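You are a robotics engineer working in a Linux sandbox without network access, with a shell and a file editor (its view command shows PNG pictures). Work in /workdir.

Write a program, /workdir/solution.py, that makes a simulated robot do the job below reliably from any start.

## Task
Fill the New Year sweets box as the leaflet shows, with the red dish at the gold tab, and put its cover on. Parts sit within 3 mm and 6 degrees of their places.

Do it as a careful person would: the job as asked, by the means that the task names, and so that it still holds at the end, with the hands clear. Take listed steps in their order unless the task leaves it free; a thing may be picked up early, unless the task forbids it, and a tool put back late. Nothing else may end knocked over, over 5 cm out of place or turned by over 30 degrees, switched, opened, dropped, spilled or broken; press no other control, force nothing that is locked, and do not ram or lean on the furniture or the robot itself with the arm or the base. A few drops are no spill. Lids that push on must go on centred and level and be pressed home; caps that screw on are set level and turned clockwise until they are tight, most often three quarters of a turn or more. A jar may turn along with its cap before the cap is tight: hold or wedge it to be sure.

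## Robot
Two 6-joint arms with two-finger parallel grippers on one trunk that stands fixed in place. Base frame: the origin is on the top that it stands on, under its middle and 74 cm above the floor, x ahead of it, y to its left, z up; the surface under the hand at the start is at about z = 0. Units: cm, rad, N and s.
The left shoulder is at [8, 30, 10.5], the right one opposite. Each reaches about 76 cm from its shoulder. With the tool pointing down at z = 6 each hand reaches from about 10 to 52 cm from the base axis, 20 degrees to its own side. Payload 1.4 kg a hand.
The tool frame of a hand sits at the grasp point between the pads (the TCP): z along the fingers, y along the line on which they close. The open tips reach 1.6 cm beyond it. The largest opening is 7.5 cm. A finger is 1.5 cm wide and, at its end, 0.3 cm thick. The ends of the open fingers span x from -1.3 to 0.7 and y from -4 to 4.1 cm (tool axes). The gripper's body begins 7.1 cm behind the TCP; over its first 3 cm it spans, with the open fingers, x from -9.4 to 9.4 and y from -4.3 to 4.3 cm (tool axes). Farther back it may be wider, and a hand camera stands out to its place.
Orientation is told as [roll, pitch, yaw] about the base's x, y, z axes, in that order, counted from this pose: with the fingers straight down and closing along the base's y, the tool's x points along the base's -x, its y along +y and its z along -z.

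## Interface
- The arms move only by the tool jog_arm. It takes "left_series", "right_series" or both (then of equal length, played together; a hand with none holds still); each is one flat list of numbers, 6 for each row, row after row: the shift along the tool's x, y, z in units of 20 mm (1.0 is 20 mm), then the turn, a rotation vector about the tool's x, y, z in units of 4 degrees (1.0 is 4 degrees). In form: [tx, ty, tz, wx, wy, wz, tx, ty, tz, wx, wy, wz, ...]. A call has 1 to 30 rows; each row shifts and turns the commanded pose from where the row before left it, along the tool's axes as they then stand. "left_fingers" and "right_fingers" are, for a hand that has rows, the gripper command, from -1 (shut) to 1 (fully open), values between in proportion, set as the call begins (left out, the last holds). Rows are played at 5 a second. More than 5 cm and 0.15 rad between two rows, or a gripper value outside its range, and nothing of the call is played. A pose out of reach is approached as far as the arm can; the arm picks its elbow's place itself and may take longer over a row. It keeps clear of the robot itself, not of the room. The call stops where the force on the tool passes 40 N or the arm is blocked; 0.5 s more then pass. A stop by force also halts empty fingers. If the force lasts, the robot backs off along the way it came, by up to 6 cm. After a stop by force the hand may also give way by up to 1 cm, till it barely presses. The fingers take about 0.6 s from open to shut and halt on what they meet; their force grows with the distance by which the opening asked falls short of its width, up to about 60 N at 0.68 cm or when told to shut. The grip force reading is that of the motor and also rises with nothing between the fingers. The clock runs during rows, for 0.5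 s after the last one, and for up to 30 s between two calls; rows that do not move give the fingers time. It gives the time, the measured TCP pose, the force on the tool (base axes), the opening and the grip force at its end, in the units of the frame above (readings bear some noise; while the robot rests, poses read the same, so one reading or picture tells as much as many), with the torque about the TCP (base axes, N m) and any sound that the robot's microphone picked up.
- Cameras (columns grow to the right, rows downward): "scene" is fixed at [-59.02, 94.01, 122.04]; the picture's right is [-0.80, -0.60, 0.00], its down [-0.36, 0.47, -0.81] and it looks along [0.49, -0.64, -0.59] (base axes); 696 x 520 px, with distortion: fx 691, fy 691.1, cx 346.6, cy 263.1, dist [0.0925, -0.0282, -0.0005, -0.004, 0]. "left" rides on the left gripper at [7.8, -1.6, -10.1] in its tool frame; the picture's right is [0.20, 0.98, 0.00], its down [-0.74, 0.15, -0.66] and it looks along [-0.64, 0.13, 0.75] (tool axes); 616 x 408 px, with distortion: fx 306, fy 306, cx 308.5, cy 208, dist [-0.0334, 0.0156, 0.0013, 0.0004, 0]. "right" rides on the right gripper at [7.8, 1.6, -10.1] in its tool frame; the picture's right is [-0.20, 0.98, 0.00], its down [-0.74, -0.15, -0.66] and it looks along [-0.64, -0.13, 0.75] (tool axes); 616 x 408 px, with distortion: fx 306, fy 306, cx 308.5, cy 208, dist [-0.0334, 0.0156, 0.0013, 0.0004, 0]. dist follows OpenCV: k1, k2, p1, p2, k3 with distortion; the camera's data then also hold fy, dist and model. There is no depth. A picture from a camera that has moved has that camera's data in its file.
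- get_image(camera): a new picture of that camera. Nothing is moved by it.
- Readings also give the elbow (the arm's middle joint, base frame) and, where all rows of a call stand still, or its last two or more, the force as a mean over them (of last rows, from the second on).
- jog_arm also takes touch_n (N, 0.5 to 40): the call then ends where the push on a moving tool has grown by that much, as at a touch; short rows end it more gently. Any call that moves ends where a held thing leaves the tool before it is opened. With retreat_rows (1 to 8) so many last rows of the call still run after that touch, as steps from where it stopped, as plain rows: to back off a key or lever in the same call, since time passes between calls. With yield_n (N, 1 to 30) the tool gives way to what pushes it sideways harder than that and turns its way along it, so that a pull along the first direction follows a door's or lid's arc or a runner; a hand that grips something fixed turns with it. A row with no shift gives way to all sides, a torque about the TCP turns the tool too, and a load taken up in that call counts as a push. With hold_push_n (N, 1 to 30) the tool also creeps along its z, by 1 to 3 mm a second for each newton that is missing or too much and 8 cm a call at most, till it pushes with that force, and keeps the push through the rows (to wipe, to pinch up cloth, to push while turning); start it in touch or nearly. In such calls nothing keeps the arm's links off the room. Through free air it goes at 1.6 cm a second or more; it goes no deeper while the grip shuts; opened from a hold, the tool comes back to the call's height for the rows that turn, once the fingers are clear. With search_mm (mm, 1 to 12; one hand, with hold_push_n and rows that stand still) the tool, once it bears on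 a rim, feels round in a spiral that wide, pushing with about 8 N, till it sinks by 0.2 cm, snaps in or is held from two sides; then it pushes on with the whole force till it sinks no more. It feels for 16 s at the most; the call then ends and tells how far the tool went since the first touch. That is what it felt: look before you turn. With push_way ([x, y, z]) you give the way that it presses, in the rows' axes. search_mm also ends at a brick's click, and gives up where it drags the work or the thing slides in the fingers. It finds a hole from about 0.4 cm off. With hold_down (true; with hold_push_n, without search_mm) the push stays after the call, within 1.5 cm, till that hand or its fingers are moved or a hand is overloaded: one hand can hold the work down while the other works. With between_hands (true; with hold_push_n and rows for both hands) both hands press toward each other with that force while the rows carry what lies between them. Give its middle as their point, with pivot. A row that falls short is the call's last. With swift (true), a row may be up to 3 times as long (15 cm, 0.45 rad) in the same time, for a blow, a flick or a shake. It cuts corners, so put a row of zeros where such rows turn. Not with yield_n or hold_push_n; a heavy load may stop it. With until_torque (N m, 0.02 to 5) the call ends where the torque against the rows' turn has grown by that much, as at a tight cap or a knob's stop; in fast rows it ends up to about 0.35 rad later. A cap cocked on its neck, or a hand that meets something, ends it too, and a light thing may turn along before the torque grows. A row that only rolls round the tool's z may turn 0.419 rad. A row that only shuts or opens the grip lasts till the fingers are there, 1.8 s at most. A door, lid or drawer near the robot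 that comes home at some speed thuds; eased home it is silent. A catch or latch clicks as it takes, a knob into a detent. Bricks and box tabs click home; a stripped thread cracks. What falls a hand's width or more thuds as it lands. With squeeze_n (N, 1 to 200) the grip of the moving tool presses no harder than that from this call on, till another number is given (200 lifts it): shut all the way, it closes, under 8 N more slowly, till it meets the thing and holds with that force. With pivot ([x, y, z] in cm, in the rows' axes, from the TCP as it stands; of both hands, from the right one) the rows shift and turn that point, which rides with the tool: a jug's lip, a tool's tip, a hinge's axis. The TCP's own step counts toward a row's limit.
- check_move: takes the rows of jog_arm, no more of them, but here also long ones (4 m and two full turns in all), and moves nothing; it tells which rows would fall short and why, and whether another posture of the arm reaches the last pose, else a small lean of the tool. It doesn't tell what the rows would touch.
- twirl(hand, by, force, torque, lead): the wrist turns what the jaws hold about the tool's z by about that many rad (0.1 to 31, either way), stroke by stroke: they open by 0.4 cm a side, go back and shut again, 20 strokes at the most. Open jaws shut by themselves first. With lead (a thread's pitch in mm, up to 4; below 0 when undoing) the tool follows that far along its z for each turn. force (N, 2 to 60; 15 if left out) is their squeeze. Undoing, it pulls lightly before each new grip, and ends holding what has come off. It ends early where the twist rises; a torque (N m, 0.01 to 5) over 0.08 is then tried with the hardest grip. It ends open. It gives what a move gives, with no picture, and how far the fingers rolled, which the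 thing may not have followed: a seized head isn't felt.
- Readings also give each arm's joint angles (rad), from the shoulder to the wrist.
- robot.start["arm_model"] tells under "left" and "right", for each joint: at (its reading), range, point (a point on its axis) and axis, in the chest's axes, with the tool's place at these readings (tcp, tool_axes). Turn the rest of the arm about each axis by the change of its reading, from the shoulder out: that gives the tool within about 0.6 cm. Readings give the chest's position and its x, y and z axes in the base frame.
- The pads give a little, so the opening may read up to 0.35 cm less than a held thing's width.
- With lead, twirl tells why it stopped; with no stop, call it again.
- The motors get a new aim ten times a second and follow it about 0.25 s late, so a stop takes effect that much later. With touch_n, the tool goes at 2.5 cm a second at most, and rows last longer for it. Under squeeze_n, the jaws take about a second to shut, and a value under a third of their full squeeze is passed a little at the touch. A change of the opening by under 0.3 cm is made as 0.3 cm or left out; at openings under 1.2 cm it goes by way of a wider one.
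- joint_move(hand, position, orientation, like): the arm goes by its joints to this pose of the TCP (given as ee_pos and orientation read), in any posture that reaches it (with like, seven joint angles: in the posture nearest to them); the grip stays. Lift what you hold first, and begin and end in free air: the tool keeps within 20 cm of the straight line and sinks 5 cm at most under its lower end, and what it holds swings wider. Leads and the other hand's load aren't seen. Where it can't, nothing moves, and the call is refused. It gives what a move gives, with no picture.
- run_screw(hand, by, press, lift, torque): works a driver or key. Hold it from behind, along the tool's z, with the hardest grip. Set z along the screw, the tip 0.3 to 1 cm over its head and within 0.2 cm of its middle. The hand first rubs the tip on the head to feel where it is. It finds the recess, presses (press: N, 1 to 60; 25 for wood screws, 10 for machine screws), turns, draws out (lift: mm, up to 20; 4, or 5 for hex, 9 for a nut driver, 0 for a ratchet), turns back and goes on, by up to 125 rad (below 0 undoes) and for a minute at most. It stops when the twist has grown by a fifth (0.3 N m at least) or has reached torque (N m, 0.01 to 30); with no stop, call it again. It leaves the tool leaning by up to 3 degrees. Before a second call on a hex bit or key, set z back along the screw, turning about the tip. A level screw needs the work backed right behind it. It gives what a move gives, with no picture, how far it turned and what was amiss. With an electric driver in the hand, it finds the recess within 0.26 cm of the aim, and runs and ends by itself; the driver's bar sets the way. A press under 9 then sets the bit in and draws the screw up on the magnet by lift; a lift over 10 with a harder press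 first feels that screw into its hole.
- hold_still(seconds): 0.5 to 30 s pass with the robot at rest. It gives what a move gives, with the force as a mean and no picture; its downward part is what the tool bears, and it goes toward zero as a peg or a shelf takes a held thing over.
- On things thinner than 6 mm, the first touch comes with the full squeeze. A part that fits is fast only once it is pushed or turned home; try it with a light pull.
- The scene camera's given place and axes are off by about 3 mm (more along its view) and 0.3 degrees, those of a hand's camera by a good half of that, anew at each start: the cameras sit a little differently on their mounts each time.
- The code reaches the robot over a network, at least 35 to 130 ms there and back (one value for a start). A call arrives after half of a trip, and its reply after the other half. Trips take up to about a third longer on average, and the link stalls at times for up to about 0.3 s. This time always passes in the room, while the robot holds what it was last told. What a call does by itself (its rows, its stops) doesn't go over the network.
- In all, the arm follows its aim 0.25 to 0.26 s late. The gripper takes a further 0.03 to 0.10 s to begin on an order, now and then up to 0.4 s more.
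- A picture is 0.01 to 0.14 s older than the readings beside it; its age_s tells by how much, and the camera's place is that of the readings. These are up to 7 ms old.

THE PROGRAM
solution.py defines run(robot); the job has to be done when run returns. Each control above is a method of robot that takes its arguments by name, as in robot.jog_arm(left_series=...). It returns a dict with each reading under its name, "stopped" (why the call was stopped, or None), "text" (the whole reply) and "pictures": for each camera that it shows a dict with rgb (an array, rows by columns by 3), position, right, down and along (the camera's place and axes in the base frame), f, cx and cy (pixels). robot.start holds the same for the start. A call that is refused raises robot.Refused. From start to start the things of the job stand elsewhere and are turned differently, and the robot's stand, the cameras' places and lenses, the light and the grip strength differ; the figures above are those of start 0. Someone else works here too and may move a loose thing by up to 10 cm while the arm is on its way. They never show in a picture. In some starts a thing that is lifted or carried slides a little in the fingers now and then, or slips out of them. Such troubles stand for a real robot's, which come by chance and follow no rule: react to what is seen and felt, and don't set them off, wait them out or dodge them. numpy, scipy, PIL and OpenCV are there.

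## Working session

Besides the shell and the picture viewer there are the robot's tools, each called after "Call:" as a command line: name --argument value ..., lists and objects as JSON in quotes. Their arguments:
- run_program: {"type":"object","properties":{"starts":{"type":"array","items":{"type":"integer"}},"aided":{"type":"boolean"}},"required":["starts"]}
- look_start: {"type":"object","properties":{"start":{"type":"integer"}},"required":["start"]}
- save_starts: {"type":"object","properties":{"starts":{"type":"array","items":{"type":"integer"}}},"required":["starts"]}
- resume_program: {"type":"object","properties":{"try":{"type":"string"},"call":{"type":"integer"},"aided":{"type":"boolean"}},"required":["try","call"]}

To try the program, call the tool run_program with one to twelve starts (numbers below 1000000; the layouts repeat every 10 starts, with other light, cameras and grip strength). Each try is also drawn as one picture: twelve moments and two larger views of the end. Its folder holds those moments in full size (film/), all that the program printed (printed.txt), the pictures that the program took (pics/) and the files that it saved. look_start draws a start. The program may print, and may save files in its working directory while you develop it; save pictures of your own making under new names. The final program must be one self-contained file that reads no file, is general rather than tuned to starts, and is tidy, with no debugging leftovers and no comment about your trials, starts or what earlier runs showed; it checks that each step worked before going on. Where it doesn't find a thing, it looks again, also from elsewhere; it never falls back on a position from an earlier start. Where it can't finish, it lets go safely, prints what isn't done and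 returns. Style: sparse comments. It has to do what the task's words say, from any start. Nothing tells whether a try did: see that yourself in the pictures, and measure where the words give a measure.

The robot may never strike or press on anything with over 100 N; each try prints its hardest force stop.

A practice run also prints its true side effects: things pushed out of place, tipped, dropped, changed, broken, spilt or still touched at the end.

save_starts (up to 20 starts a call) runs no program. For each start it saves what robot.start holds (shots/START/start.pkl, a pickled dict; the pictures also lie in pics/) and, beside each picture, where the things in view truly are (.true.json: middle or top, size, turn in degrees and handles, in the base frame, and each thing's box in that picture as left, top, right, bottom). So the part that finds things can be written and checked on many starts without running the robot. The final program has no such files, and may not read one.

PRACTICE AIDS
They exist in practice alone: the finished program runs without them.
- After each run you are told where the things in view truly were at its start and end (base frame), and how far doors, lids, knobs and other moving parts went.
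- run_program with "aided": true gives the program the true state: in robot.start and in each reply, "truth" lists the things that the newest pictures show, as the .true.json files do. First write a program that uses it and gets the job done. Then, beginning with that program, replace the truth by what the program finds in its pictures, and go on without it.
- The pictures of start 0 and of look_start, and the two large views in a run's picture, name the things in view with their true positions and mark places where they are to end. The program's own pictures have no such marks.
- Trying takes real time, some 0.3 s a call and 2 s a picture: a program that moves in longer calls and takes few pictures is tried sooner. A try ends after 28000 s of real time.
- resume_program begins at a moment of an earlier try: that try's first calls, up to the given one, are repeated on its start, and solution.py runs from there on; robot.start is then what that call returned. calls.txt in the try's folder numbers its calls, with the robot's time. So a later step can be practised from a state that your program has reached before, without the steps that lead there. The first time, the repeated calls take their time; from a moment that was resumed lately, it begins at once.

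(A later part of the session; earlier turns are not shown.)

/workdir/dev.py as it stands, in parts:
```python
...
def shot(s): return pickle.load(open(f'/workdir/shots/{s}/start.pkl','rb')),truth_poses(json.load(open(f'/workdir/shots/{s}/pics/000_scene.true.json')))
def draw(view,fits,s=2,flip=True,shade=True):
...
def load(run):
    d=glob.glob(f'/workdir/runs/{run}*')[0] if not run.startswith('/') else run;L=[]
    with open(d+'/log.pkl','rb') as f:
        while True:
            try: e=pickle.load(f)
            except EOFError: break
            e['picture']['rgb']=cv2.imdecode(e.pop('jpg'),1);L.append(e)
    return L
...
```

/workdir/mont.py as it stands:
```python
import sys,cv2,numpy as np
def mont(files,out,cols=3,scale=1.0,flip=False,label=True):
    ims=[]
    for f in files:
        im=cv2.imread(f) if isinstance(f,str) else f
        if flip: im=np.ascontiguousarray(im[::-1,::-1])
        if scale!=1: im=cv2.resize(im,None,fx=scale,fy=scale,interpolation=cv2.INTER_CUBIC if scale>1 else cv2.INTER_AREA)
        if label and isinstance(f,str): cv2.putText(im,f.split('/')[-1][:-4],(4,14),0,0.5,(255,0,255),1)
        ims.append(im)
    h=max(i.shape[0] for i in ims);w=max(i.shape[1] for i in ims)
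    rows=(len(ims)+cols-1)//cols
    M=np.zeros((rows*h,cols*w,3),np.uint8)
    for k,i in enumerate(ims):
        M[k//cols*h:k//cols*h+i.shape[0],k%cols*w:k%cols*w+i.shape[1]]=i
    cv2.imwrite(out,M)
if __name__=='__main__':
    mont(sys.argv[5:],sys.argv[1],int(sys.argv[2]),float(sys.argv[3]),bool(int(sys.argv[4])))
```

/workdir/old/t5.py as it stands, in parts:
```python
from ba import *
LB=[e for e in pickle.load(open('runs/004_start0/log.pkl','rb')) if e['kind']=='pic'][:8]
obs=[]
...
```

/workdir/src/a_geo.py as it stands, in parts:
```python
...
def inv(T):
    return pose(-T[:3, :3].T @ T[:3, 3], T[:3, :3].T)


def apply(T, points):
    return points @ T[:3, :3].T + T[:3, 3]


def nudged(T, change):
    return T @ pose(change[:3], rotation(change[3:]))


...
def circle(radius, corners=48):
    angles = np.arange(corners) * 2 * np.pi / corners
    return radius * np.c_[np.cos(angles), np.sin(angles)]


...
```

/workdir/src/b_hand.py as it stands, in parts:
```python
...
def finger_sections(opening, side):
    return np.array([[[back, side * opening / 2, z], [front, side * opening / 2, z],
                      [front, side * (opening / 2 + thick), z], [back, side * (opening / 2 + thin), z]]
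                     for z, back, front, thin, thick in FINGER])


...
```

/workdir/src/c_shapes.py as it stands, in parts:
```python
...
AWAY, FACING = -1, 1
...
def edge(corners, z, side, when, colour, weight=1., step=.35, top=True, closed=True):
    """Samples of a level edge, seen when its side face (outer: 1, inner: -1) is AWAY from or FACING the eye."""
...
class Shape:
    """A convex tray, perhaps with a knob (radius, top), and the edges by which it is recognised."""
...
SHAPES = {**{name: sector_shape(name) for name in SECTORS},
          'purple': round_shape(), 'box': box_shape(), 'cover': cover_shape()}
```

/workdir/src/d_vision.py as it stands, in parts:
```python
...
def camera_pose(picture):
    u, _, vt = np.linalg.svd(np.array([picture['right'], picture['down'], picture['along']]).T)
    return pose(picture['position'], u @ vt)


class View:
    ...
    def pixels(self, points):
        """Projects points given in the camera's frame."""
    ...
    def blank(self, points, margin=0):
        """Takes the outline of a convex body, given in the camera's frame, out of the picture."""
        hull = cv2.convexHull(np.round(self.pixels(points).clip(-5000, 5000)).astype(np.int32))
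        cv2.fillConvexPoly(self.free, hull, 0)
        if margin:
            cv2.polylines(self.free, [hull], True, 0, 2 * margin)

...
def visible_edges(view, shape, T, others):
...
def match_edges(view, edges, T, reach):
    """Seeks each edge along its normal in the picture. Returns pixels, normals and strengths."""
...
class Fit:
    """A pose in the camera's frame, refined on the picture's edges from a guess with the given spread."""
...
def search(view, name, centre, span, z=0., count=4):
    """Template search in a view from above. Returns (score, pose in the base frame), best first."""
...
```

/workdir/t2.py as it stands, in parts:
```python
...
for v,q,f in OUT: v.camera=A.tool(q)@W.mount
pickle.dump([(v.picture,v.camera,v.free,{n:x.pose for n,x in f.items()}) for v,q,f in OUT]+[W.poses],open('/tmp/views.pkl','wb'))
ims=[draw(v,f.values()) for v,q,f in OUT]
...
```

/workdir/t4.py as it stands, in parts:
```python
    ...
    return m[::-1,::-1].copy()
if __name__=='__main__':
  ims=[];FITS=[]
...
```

View /tmp/a.png

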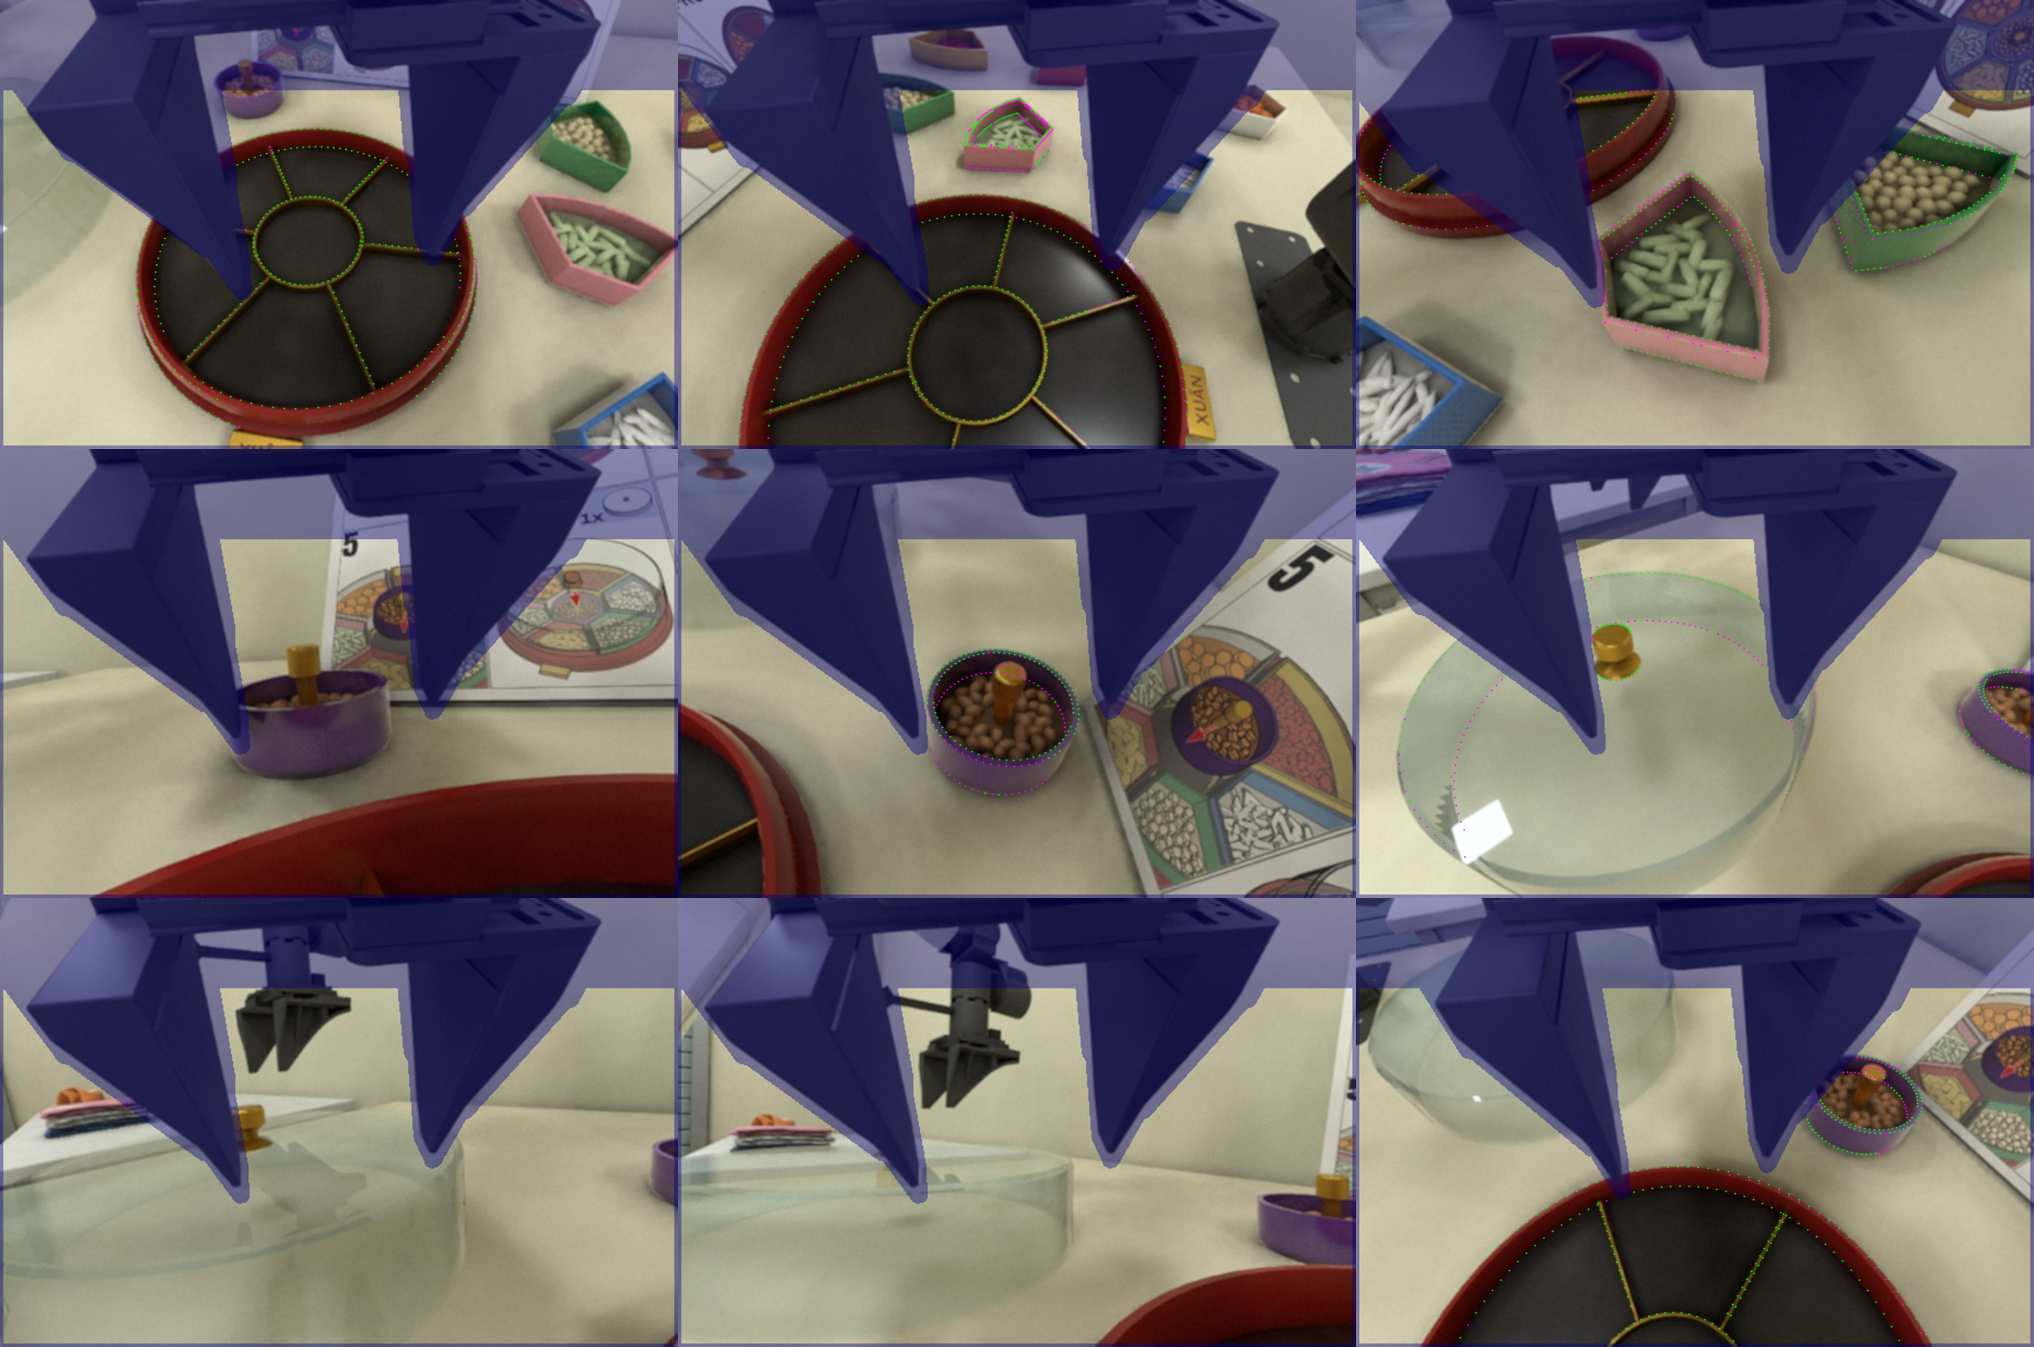

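```bash
cd /workdir && cat > ba2.py <<'E'
from dev import *
from scipy.optimize import least_squares
def bundle(obs,make,par,free,rounds=5,prior=None):
    # obs: [view,T,(others)]
    for it in range(rounds):
        sh=make(**par);data=[]
        D=[]
        for f in free:
            e=make(**{**par,f:par[f]+1e-5}).edges
            D.append((e['point']-sh.edges['point'])/1e-5)
        D=np.array(D);key={p.tobytes()+bytes([w+1]):i for i,(p,w) in enumerate(zip(sh.edges['point'],sh.edges['when']))}
        for o in obs:
            E=visible_edges(o[0],sh,o[1],o[2] if len(o)>2 else ())
            idx=np.array([key[p.tobytes()+bytes([w+1])] for p,w in zip(E['point'],E['when'])])
            data.append((idx,match_edges(o[0],E,o[1],[10,7,4,3,2.5,2][min(it,5)])))
        n=len(free)
        def res(x):
            out=[]
            for i,(o,(idx,(q,nn,g))) in enumerate(zip(obs,data)):
                P=sh.edges['point'][idx]+np.tensordot(x[:n],D[:,idx],1);T=nudged(o[1],x[n+6*i:][:6])
                out.append(((o[0].pixels(apply(T,P))-q)*nn).sum(1)*np.sqrt(g))
                out.append([x[n+6*i+5]*100])
                if prior and prior[i]:
                    Tw=o[0].camera@T;out.append([Tw[2,3]/.05,Tw[0,2]/.003,Tw[1,2]/.003])
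            return np.concatenate(out+[x[:n]])
        s=least_squares(res,np.zeros(n+6*len(obs)),loss='cauchy',f_scale=[3,2,1,.7,.5,.5][min(it,5)],max_nfev=15)
        for f,d in zip(free,s.x): par[f]+=float(d)
        for i,o in enumerate(obs): o[1]=nudged(o[1],s.x[n+6*i:][:6])
        print({k:round(v,3) for k,v in par.items()},'mad',np.median(np.abs(s.fun[s.fun!=0])).round(3))
    return par
if __name__=='__main__':
    *V,P=pickle.load(open('/tmp/views.pkl','rb'));views=[]
    for pic,C,free,f in V:
        v=View(pic,C);v.free=free;views.append(v)
    st,TP=shot(0);obs=[[views[i],inv(views[i].camera)@P['cover']] for i in(22,25,29,30)];prior=[1]*4
    for e in [e for e in pickle.load(open('runs/004_start0/log.pkl','rb')) if e['kind']=='pic'][-4:-1]:
        v=View(e['pic'],camera_pose(e['pic']));M=inv(e['T'])@v.camera;v.free[-70:]=0
        for side in(1,-1):
            S=apply(inv(M),finger_sections(7.5,side))
            for a,b,m in zip(S,S[1:],(6,9,12)): v.blank(np.vstack([a,b]),m)
        f=Fit(v,SHAPES['cover'],inv(v.camera)@search(v,'cover',TP['cover'][:2,3],6)[0][1],reach=2);print(f.quality);obs.append([v,f.pose]);prior.append(0)
    def mk(**p):
        c=lambda r,n:circle(r,n)
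        edges=[edge(c(p['R'],120),p['H'],1,AWAY,'glass',step=9),edge(c(p['Rb'],120),0,-1,FACING,'glass',.6,step=9,top=False),edge(c(p['rk'],36),p['hk'],1,AWAY,'gold',step=9),edge(c(p['rb'],36),p['hb'],1,FACING,'gold',step=9)]
        return Shape(circle(13.35),circle(1.,4),5.6,5.6,edges,opaque=False)
    par=bundle(obs,mk,dict(R=13.35,H=5.6,Rb=13.1,rk=1.25,hk=8.25,rb=1.55,hb=5.7),['H','Rb','rk','hk','rb','hb'],7,prior)
    fits=[Fit(o[0],mk(**par),o[1],reach=.1) for o in obs];print([(round(f.quality,2),(o[0].camera@f.pose)[:3,3]) for f,o in zip(fits,obs)])
    ims=[draw(obs[i][0],[fits[i]]) for i in(0,1,4,5)];mont(ims,'/tmp/a.png',2,.8)
    obs=[[views[i],inv(views[i].camera)@P['purple']] for i in(8,19,20,21,26,27,30)]
    def mk(**p):
        o,i=circle(p['R'],72),circle(p['R']-p['wall'],72);c='purple';h=p['h']
        edges=[edge(o,h,1,AWAY,c,step=9),edge(o,h,1,FACING,c,step=9),edge(i,h,-1,AWAY,c,step=9),edge(i,h,-1,FACING,c,step=9),edge(o,p['foot'],1,FACING,c,top=False,step=9),edge(i,p['fill'],-1,FACING,c,top=False,step=9),edge(circle(p['rk'],20),p['hk'],1,AWAY,'gold',step=9)]
        return Shape(circle(4.,24),circle(3.7,24),h,2.2,edges)
    par=bundle(obs,mk,dict(R=4.,wall=.3,h=3.2,foot=.43,fill=1.5,rk=.7,hk=5.),['wall','h','foot','fill','rk'],7,[1]*7)
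    fits=[Fit(o[0],mk(**par),o[1],reach=.1) for o in obs];print([(round(f.quality,2),(o[0].camera@f.pose)[:3,3]) for f,o in zip(fits,obs)])
    ims=[]
    for o,f in zip(obs,fits):
        u,v=(np.array([616,408])-o[0].pixels(apply(f.pose,np.array([0,0,2.]))))*4
        ims.append(cv2.getRectSubPix(draw(o[0],[f],4),(600,600),(float(u),float(v))))
    mont(ims[1:],'/tmp/b.png',3)
E
python3 ba2.py
```

```text
0.6606606606606608
0.673312883435583
0.7158908507223114
{'R': 13.35, 'H': 5.776, 'Rb': 13.443, 'rk': 1.269, 'hk': 8.426, 'rb': 1.575, 'hb': 5.971} mad 0.282
{'R': 13.35, 'H': 5.724, 'Rb': 13.441, 'rk': 1.267, 'hk': 8.4, 'rb': 1.577, 'hb': 5.94} mad 0.25
{'R': 13.35, 'H': 5.653, 'Rb': 13.399, 'rk': 1.264, 'hk': 8.353, 'rb': 1.571, 'hb': 5.882} mad 0.213
{'R': 13.35, 'H': 5.675, 'Rb': 13.42, 'rk': 1.262, 'hk': 8.398, 'rb': 1.576, 'hb': 5.945} mad 0.208
{'R': 13.35, 'H': 5.695, 'Rb': 13.444, 'rk': 1.259, 'hk': 8.432, 'rb': 1.583, 'hb': 5.996} mad 0.194
{'R': 13.35, 'H': 5.701, 'Rb': 13.453, 'rk': 1.26, 'hk': 8.44, 'rb': 1.584, 'hb': 6.007} mad 0.197
{'R': 13.35, 'H': 5.706, 'Rb': 13.46, 'rk': 1.259, 'hk': 8.446, 'rb': 1.584, 'hb': 6.011} mad 0.193
[(np.float64(0.73), array([27.89, 13.79,  0.16])), (np.float64(0.72), array([27.84, 13.76,  0.16])), (np.float64(0.73), array([27.79, 13.73,  0.02])), (np.float64(0.64), array([27.77, 13.75, -0.01])), (np.float64(0.68), array([28.39, 11.09, -0.31])), (np.float64(0.71), array([28.36, 10.8 , -0.34])), (np.float64(0.73), array([28.33, 11.21, -0.24]))]
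{'R': 4.0, 'wall': 0.312, 'h': 3.042, 'foot': 0.413, 'fill': 1.805, 'rk': 0.786, 'hk': 5.0} mad 0.322
{'R': 4.0, 'wall': 0.315, 'h': 3.033, 'foot': 0.436, 'fill': 1.731, 'rk': 0.781, 'hk': 5.0} mad 0.277
{'R': 4.0, 'wall': 0.317, 'h': 3.028, 'foot': 0.433, 'fill': 1.582, 'rk': 0.776, 'hk': 5.0} mad 0.224
{'R': 4.0, 'wall': 0.319, 'h': 3.028, 'foot': 0.44, 'fill': 1.505, 'rk': 0.776, 'hk': 5.0} mad 0.207
{'R': 4.0, 'wall': 0.321, 'h': 3.028, 'foot': 0.445, 'fill': 1.482, 'rk': 0.775, 'hk': 5.0} mad 0.196
{'R': 4.0, 'wall': 0.321, 'h': 3.028, 'foot': 0.444, 'fill': 1.47, 'rk': 0.775, 'hk': 5.0} mad 0.183
{'R': 4.0, 'wall': 0.321, 'h': 3.027, 'foot': 0.446, 'fill': 1.468, 'rk': 0.774, 'hk': 5.0} mad 0.169
[(np.float64(0.44), array([50.2 , -7.09, -0.09])), (np.float64(0.74), array([49.59, -7.1 ,  0.15])), (np.float64(0.4), array([49.78, -7.3 ,  0.17])), (np.float64(0.68), array([49.54, -7.17,  0.16])), (np.float64(0.76), array([49.48, -7.27,  0.18])), (np.float64(0.72), array([49.54, -7.21,  0.14])), (np.float64(0.75), array([49.58, -7.17,  0.09]))]
```

View /tmp/a.png

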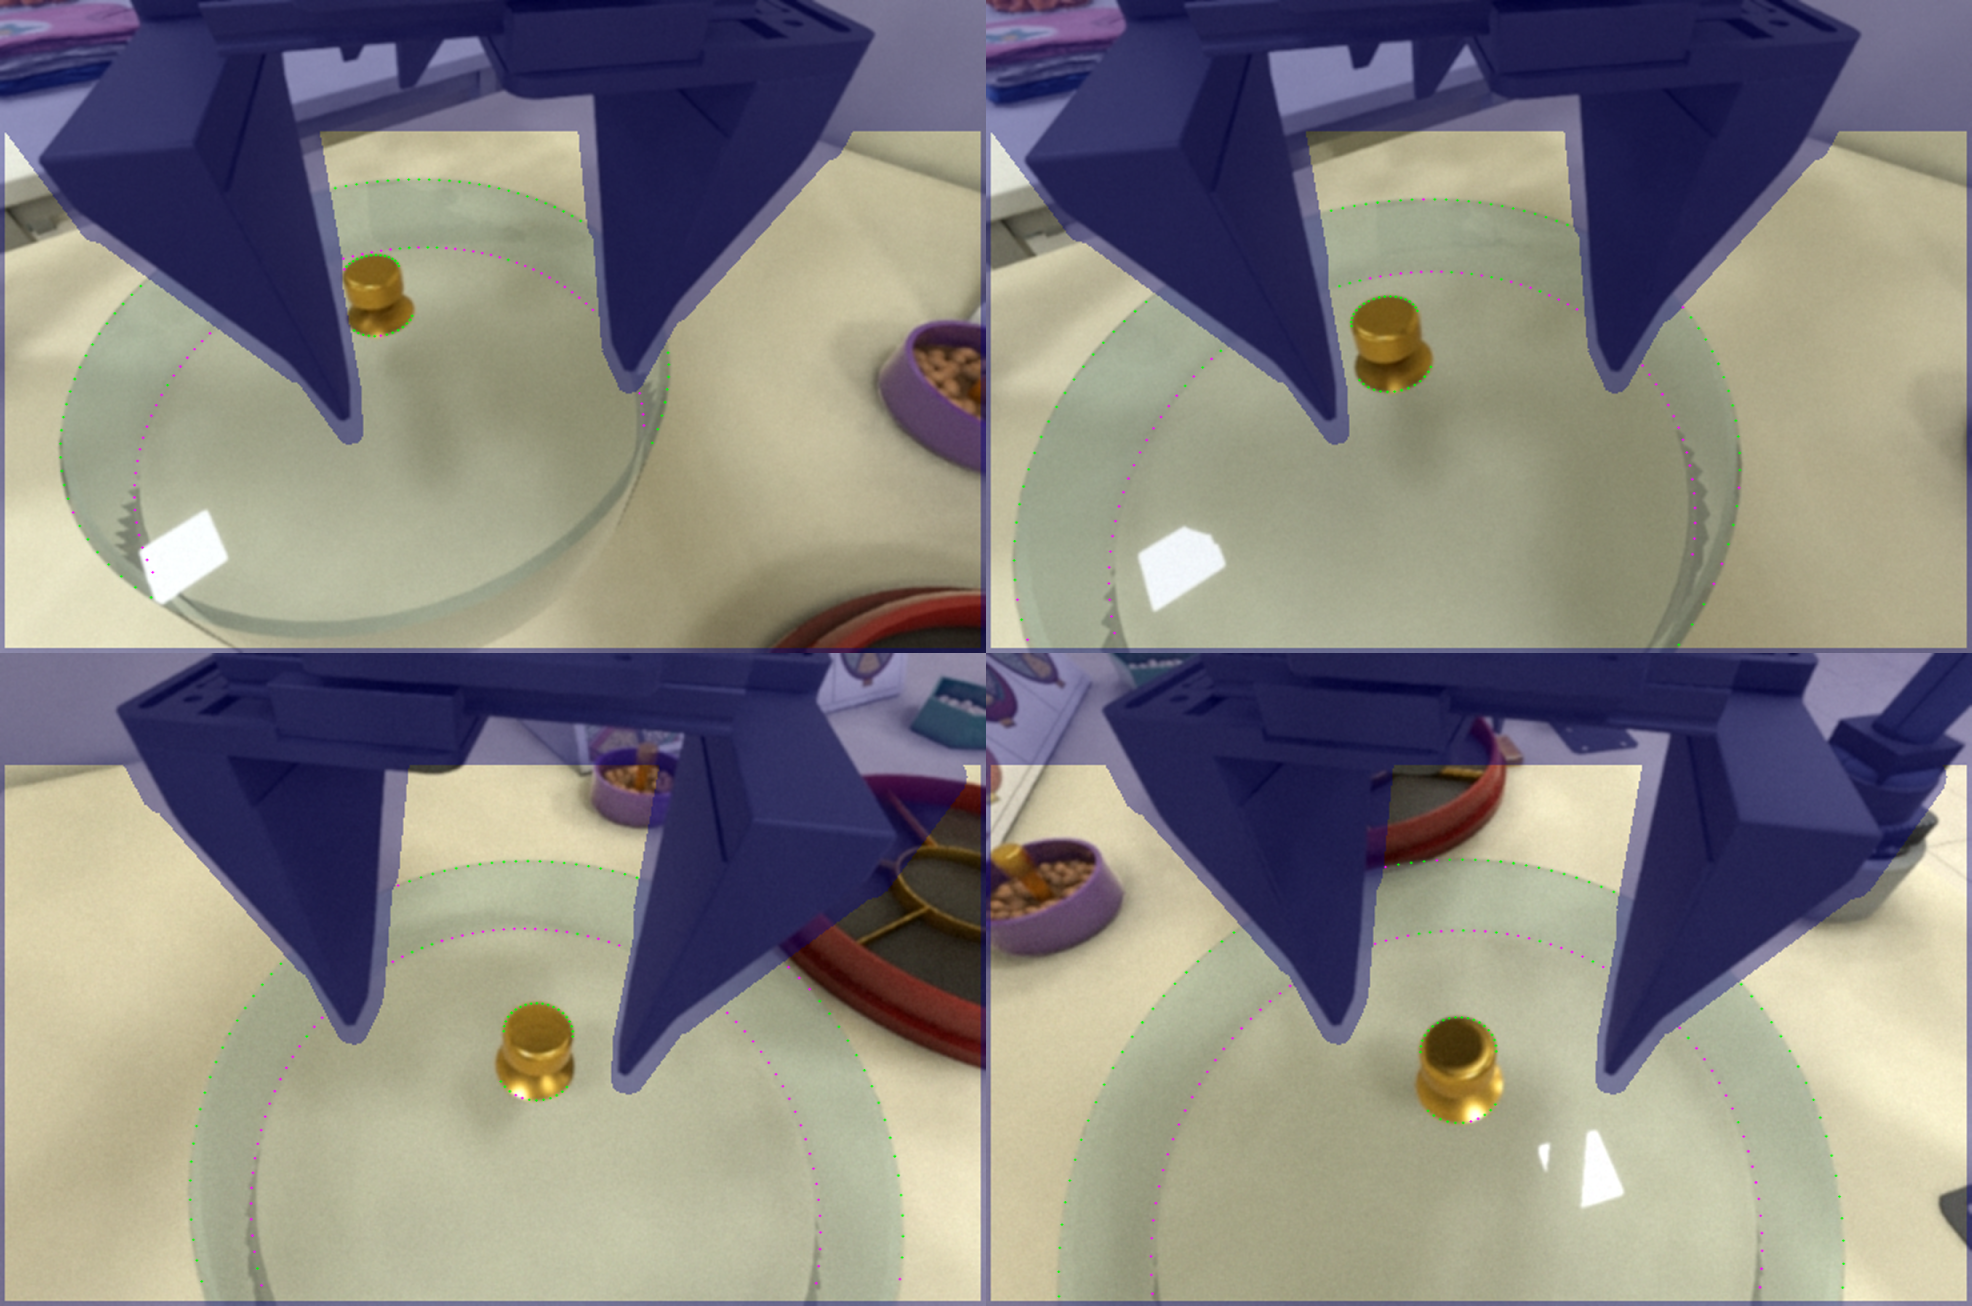

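```bash
cd /workdir && cat build.sh && wc -l src/* && cat src/a_geo.py src/b_chain.py src/b_hand.py
```

```text
#!/bin/bash
# build.sh [final] [extra python lines]
cd /workdir
if [ "$1" = final ]; then cat src/[a-y]_*.py | grep -v '#dbg' > solution.py
else cat src/[a-z]_*.py > solution.py; echo "NSTEPS=8" >> solution.py; echo "$1" >> solution.py; fi
python3 -m py_compile solution.py
   90 src/a_geo.py
   59 src/b_chain.py
  137 src/b_hand.py
  116 src/c_shapes.py
  216 src/d_vision.py
  245 src/e_world.py
  328 src/f_job.py
   15 src/z_debug.py
 1206 total
"""Fills the New Year sweets box and puts its cover on. Lengths are in cm, angles in rad."""
import itertools

import cv2
import numpy as np

UP = np.array([0., 0., 1.])
FINGERS_DOWN = np.diag([-1., 1., -1.])


class Trouble(Exception):
    pass


# ---------------------------------------------------------------- geometry

def rotation(vector):
    return cv2.Rodrigues(np.asarray(vector, float))[0]


def rotation_vector(R):
    return cv2.Rodrigues(np.ascontiguousarray(R))[0].ravel()


def about_z(angle):
    return rotation([0, 0, angle])


def wrap(angle):
    return (angle + np.pi) % (2 * np.pi) - np.pi


def pose(position=(0, 0, 0), R=None):
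    T = np.eye(4)
    T[:3, 3] = position
    if R is not None:
        T[:3, :3] = R
    return T


def upright(x, y, yaw, z=0.):
    return pose([x, y, z], about_z(yaw))


def yaw_of(T):
    return np.arctan2(T[1, 0] - T[0, 1], T[0, 0] + T[1, 1])


def lean_of(T):
    return np.arccos(np.clip(T[2, 2], -1, 1))


def raised(T, height):
    return pose([0, 0, height]) @ T


def inv(T):
    return pose(-T[:3, :3].T @ T[:3, 3], T[:3, :3].T)


def apply(T, points):
    return points @ T[:3, :3].T + T[:3, 3]


def nudged(T, change):
    return T @ pose(change[:3], rotation(change[3:]))


def difference(A, B):
    D = inv(A) @ B
    return np.r_[D[:3, 3], rotation_vector(D[:3, :3])]


def length(vectors):
    return np.linalg.norm(vectors, axis=-1)


def ramp(x, low, high):
    return np.clip((x - low) / (high - low), 0, 1)


def circle(radius, corners=48):
    angles = np.arange(corners) * 2 * np.pi / corners
    return radius * np.c_[np.cos(angles), np.sin(angles)]


def at_height(points, z):
    return np.concatenate([points, np.full(points.shape[:-1] + (1,), z)], -1)


# ---------------------------------------------------------------- the arm

class Chain:
    """Kinematics. Joints: azimuth, shoulder, elbow, wrist pitch, wrist side tilt, roll."""

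    def __init__(self, start, side):
        model, used = start['arm_model'][side], [0, 1, 3, 4, 5, 6]
        chest = np.array(start['chest position'])
        self.home = np.array(model['at'])[used]
        self.limits = np.array(model['range'])[used]
        self.points = p = np.array(model['point'])[used] + chest
        axes = np.array(model['axis'])[used]
        self.axes = a = axes / length(axes)[:, None]
        u, _, vt = np.linalg.svd(np.array(model['tool_axes']).T)
        self.tool = pose(np.array(model['tcp']) + chest, u @ vt)
        wrist = p[5] + a[5] * ((p[4] - p[5]) @ a[5])
        self.wrist = apply(inv(self.tool), wrist)
        self.outward = np.cross(a[1], UP)
        self.links = [self.planar(v) for v in (p[1] - p[0], p[2] - p[1], p[3] - p[2], wrist - p[3])]

    def planar(self, vector):
        return complex(vector[2], vector @ self.outward)

    def frames(self, q):
        motions = [pose(p - R @ p, R) for p, R in zip(self.points, map(rotation, self.axes * (q - self.home)[:, None]))]
        return list(itertools.accumulate(motions, np.matmul))

    def forward(self, q):
        return self.frames(q)[-1] @ self.tool

    def inverse(self, T):
        wrist = apply(T, self.wrist) - self.points[0]
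        azimuth = np.arctan2(wrist[1], wrist[0]) - np.arctan2(self.outward[1], self.outward[0])
        R = about_z(-azimuth) @ T[:3, :3] @ self.tool[:3, :3].T
        pitch_axis, side_axis, roll_axis = self.axes[[1, 4, 5]]
        pointing = R @ roll_axis
        handed = pitch_axis @ np.cross(side_axis, roll_axis)
        side = np.arcsin(np.clip(pitch_axis @ pointing * np.sign(handed), -1, 1))
        side -= np.arctan(pitch_axis @ roll_axis / handed)
        sideways = rotation(side_axis * side)
        pitch = np.angle(self.planar(pointing) / self.planar(sideways @ roll_axis))
        roll = rotation_vector((rotation(pitch_axis * pitch) @ sideways).T @ R) @ roll_axis
        foot, upper, fore, hand = self.links
        span = complex(wrist[2], np.hypot(*wrist[:2])) - foot - hand * np.exp(1j * pitch)
        cosine = (abs(span) ** 2 - abs(upper) ** 2 - abs(fore) ** 2) / (2 * abs(upper) * abs(fore))
        if abs(cosine) > 1:
            return None
        bend = np.arccos(cosine)
        rise = np.angle(span) - np.angle(abs(upper) + abs(fore) * np.exp(1j * bend))
        shoulder = rise - np.angle(upper)
        elbow = rise + bend - np.angle(fore) - shoulder
        q = self.home + [azimuth * self.axes[0][2], shoulder, elbow, pitch - shoulder - elbow, side, roll]
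        middle = self.limits.mean(1)
        return middle + wrap(q - middle)

    def margin(self, q):
        return min((q - self.limits[:, 0]).min(), (self.limits[:, 1] - q).min())


# Sections of a finger in tool axes: z, back x, front x, thickness at the back and at the front.
FINGER = np.array([[1.6, -.5, .9, .25, .25], [-1.27, -2.75, .78, .4, .66], [-5.45, -6.2, .75, .9, 2.4], [-7.1, -9.4, .75, 1.2, 2.4]])
BITE = np.array([-.1, 0, .9])
FULL_OPENING = 7.5
BODY = np.array([*itertools.product((-9.4, -4, 1.5), (-5, 0, 5), (-7.1, -10)),
                 *itertools.product((-11, -4.4, 2), (-4, 4), (-14, -19)),
                 *itertools.product((6.8, 10), (0, 3.4), (-9, -12.5))])


def finger_sections(opening, side):
    return np.array([[[back, side * opening / 2, z], [front, side * opening / 2, z],
                      [front, side * (opening / 2 + thick), z], [back, side * (opening / 2 + thin), z]]
                     for z, back, front, thin, thick in FINGER])


def hand_points(opening):
    points = [BODY]
    for side in (1, -1):
        sections = finger_sections(opening, side)
        points += [a + (b - a) * share for a, b in zip(sections, sections[1:]) for share in np.linspace(0, 1, 6)]
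    return np.vstack(points)


class Arm:
    """Moves one arm. Joint vectors are motor readings; poses are corrected by offsets and shift."""

    def __init__(self, robot, side):
        self.robot, self.side = robot, side
        self.chain = Chain(robot.start, side)
        self.offsets, self.shift, self.lag = np.zeros(6), np.zeros(3), np.zeros(6)
        self.note(robot.start)
        self.aim = self.q

    def note(self, reply):
        roll, pitch, yaw = reply[self.side + '_orientation']
        R = about_z(yaw) @ rotation([0, pitch, 0]) @ rotation([roll, 0, 0]) @ FINGERS_DOWN
        self.reading = pose(reply[self.side + '_ee_pos'], R)
        q = self.chain.inverse(self.reading)
        self.q = np.array(reply[self.side + '_joint angles'])[[0, 1, 3, 4, 5, 6]] if q is None else q
        self.opening = reply[self.side + '_opening']
        self.reply = reply  #dbg

    @property
    def base(self):
        return self.chain.points[0][:2] + self.shift[:2]

    def polar(self, point):
        x, y = point[:2] - self.base
        return np.hypot(x, y), np.arctan2(y, x)

    def cartesian(self, radius, azimuth, z):
        return np.r_[self.base + radius * np.array([np.cos(azimuth), np.sin(azimuth)]), z]

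    def tool(self, q=None):
        return pose(self.shift) @ self.chain.forward((self.q if q is None else q) + self.offsets)

    def joints(self, T, margin=.03):
        q = self.chain.inverse(pose(-self.shift) @ T)
        if q is None or self.chain.margin(q - self.offsets) < margin:
            return None
        return q - self.offsets

    def series(self, path, start):
        poses = [self.chain.forward(q) for q in [start, *path]]
        steps = np.array([difference(a, b) for a, b in zip(poses, poses[1:])])
        return {self.side + '_series': (steps / ([2] * 3 + [np.radians(4)] * 3)).ravel().tolist()}

    def can_follow(self, path):
        coarse = path[::-1][::len(path) // 30 + 1][::-1]
        return 'every row is in reach' in self.robot.check_move(**self.series(coarse, self.aim))

    def play(self, path, pace=3., **options):
        """Follows the joint vectors and comes to rest. Returns False if the arm was stopped or fell short."""
        rows = []
        for a, b in zip([self.aim, *path], path):
            step = difference(self.chain.forward(a), self.chain.forward(b))
            count = int(max(length(step[:3]) / pace, length(step[3:]) / .125, np.abs(b - a).max() / .125)) + 1
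            rows += [a + (b - a) * (i + 1) / count for i in range(count)]
        rows.append(rows[-1])
        for first in range(0, len(rows), 30):
            part = rows[first:first + 30]
            reply = self.robot.jog_arm(**self.series(part, self.aim), **options)
            self.note(reply)
            if reply['stopped'] or any('out of reach' in key for key in reply):
                debug('STOP', reply['stopped'], [(k, reply[k]) for k in reply if 'reach' in k], self.tool()[:3, 3])  #dbg
                self.aim = self.q
                return False
            self.aim = part[-1]
        return True

    def grip(self, opening):
        command = 2 * opening / FULL_OPENING - 1
        return self.play([self.aim] * 4, **{self.side + '_fingers': command})

    def reach(self, T):
        q = self.joints(T, .005)
        if q is None:
            raise Trouble('a pose is out of reach')
        return q

    def arrive(self, T, tolerance=.08, tries=4):
        """Comes down on T, every joint always from the same side, so that friction's lag repeats and is learnt."""
        q = self.reach(T)
        run_up = self.reach(raised(T, .8)) - q
        run_up[1:4] = np.sign(run_up[1:4]) * np.maximum(np.abs(run_up[1:4]), .018)
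        run_up[[0, 4, 5]] = .016
        for _ in range(tries):
            if not self.play([q + run_up - self.lag] * 2 + [q - self.lag]):
                return False
            miss = self.tool()[:3, 3] - T[:3, 3]
            self.lag = np.clip(self.lag + .75 * (self.q - q), -.06, .06)
            debug('  arrive', miss * 10, self.lag * 1e3)  #dbg
            if length(miss * [1, 1, .4]) < tolerance:
                break
        return True

    def lower(self, T, step=.8):
        """Goes down to T in short steps. Returns how far above T the tool stayed."""
        height = self.tool()[2, 3] - T[2, 3]
        for rest in np.linspace(height, 0, int(abs(height) / step) + 2)[1:]:
            goal = raised(T, rest)
            q = self.reach(goal)
            free = self.play([q - self.lag], pace=.5)
            miss = self.tool()[:3, 3] - goal[:3, 3]
            debug('  lower', round(rest, 2), miss * 10, self.reply[self.side + '_wrist_force'], self.opening)  #dbg
            if not free or miss[2] > .4:
                break
            self.lag = self.lag + .4 * (self.q - q) * (rest > 0)
        return self.tool()[2, 3] - T[2, 3]

    def rise(self, height):
        start = self.tool()
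        path = [self.joints(raised(start, h), .005) for h in np.linspace(0, height, int(height) + 2)[1:]]
        path = list(itertools.takewhile(lambda q: q is not None, path))
        return bool(path) and self.play([q - self.lag * [1, 0, 0, 0, 1, 1] for q in path])
```

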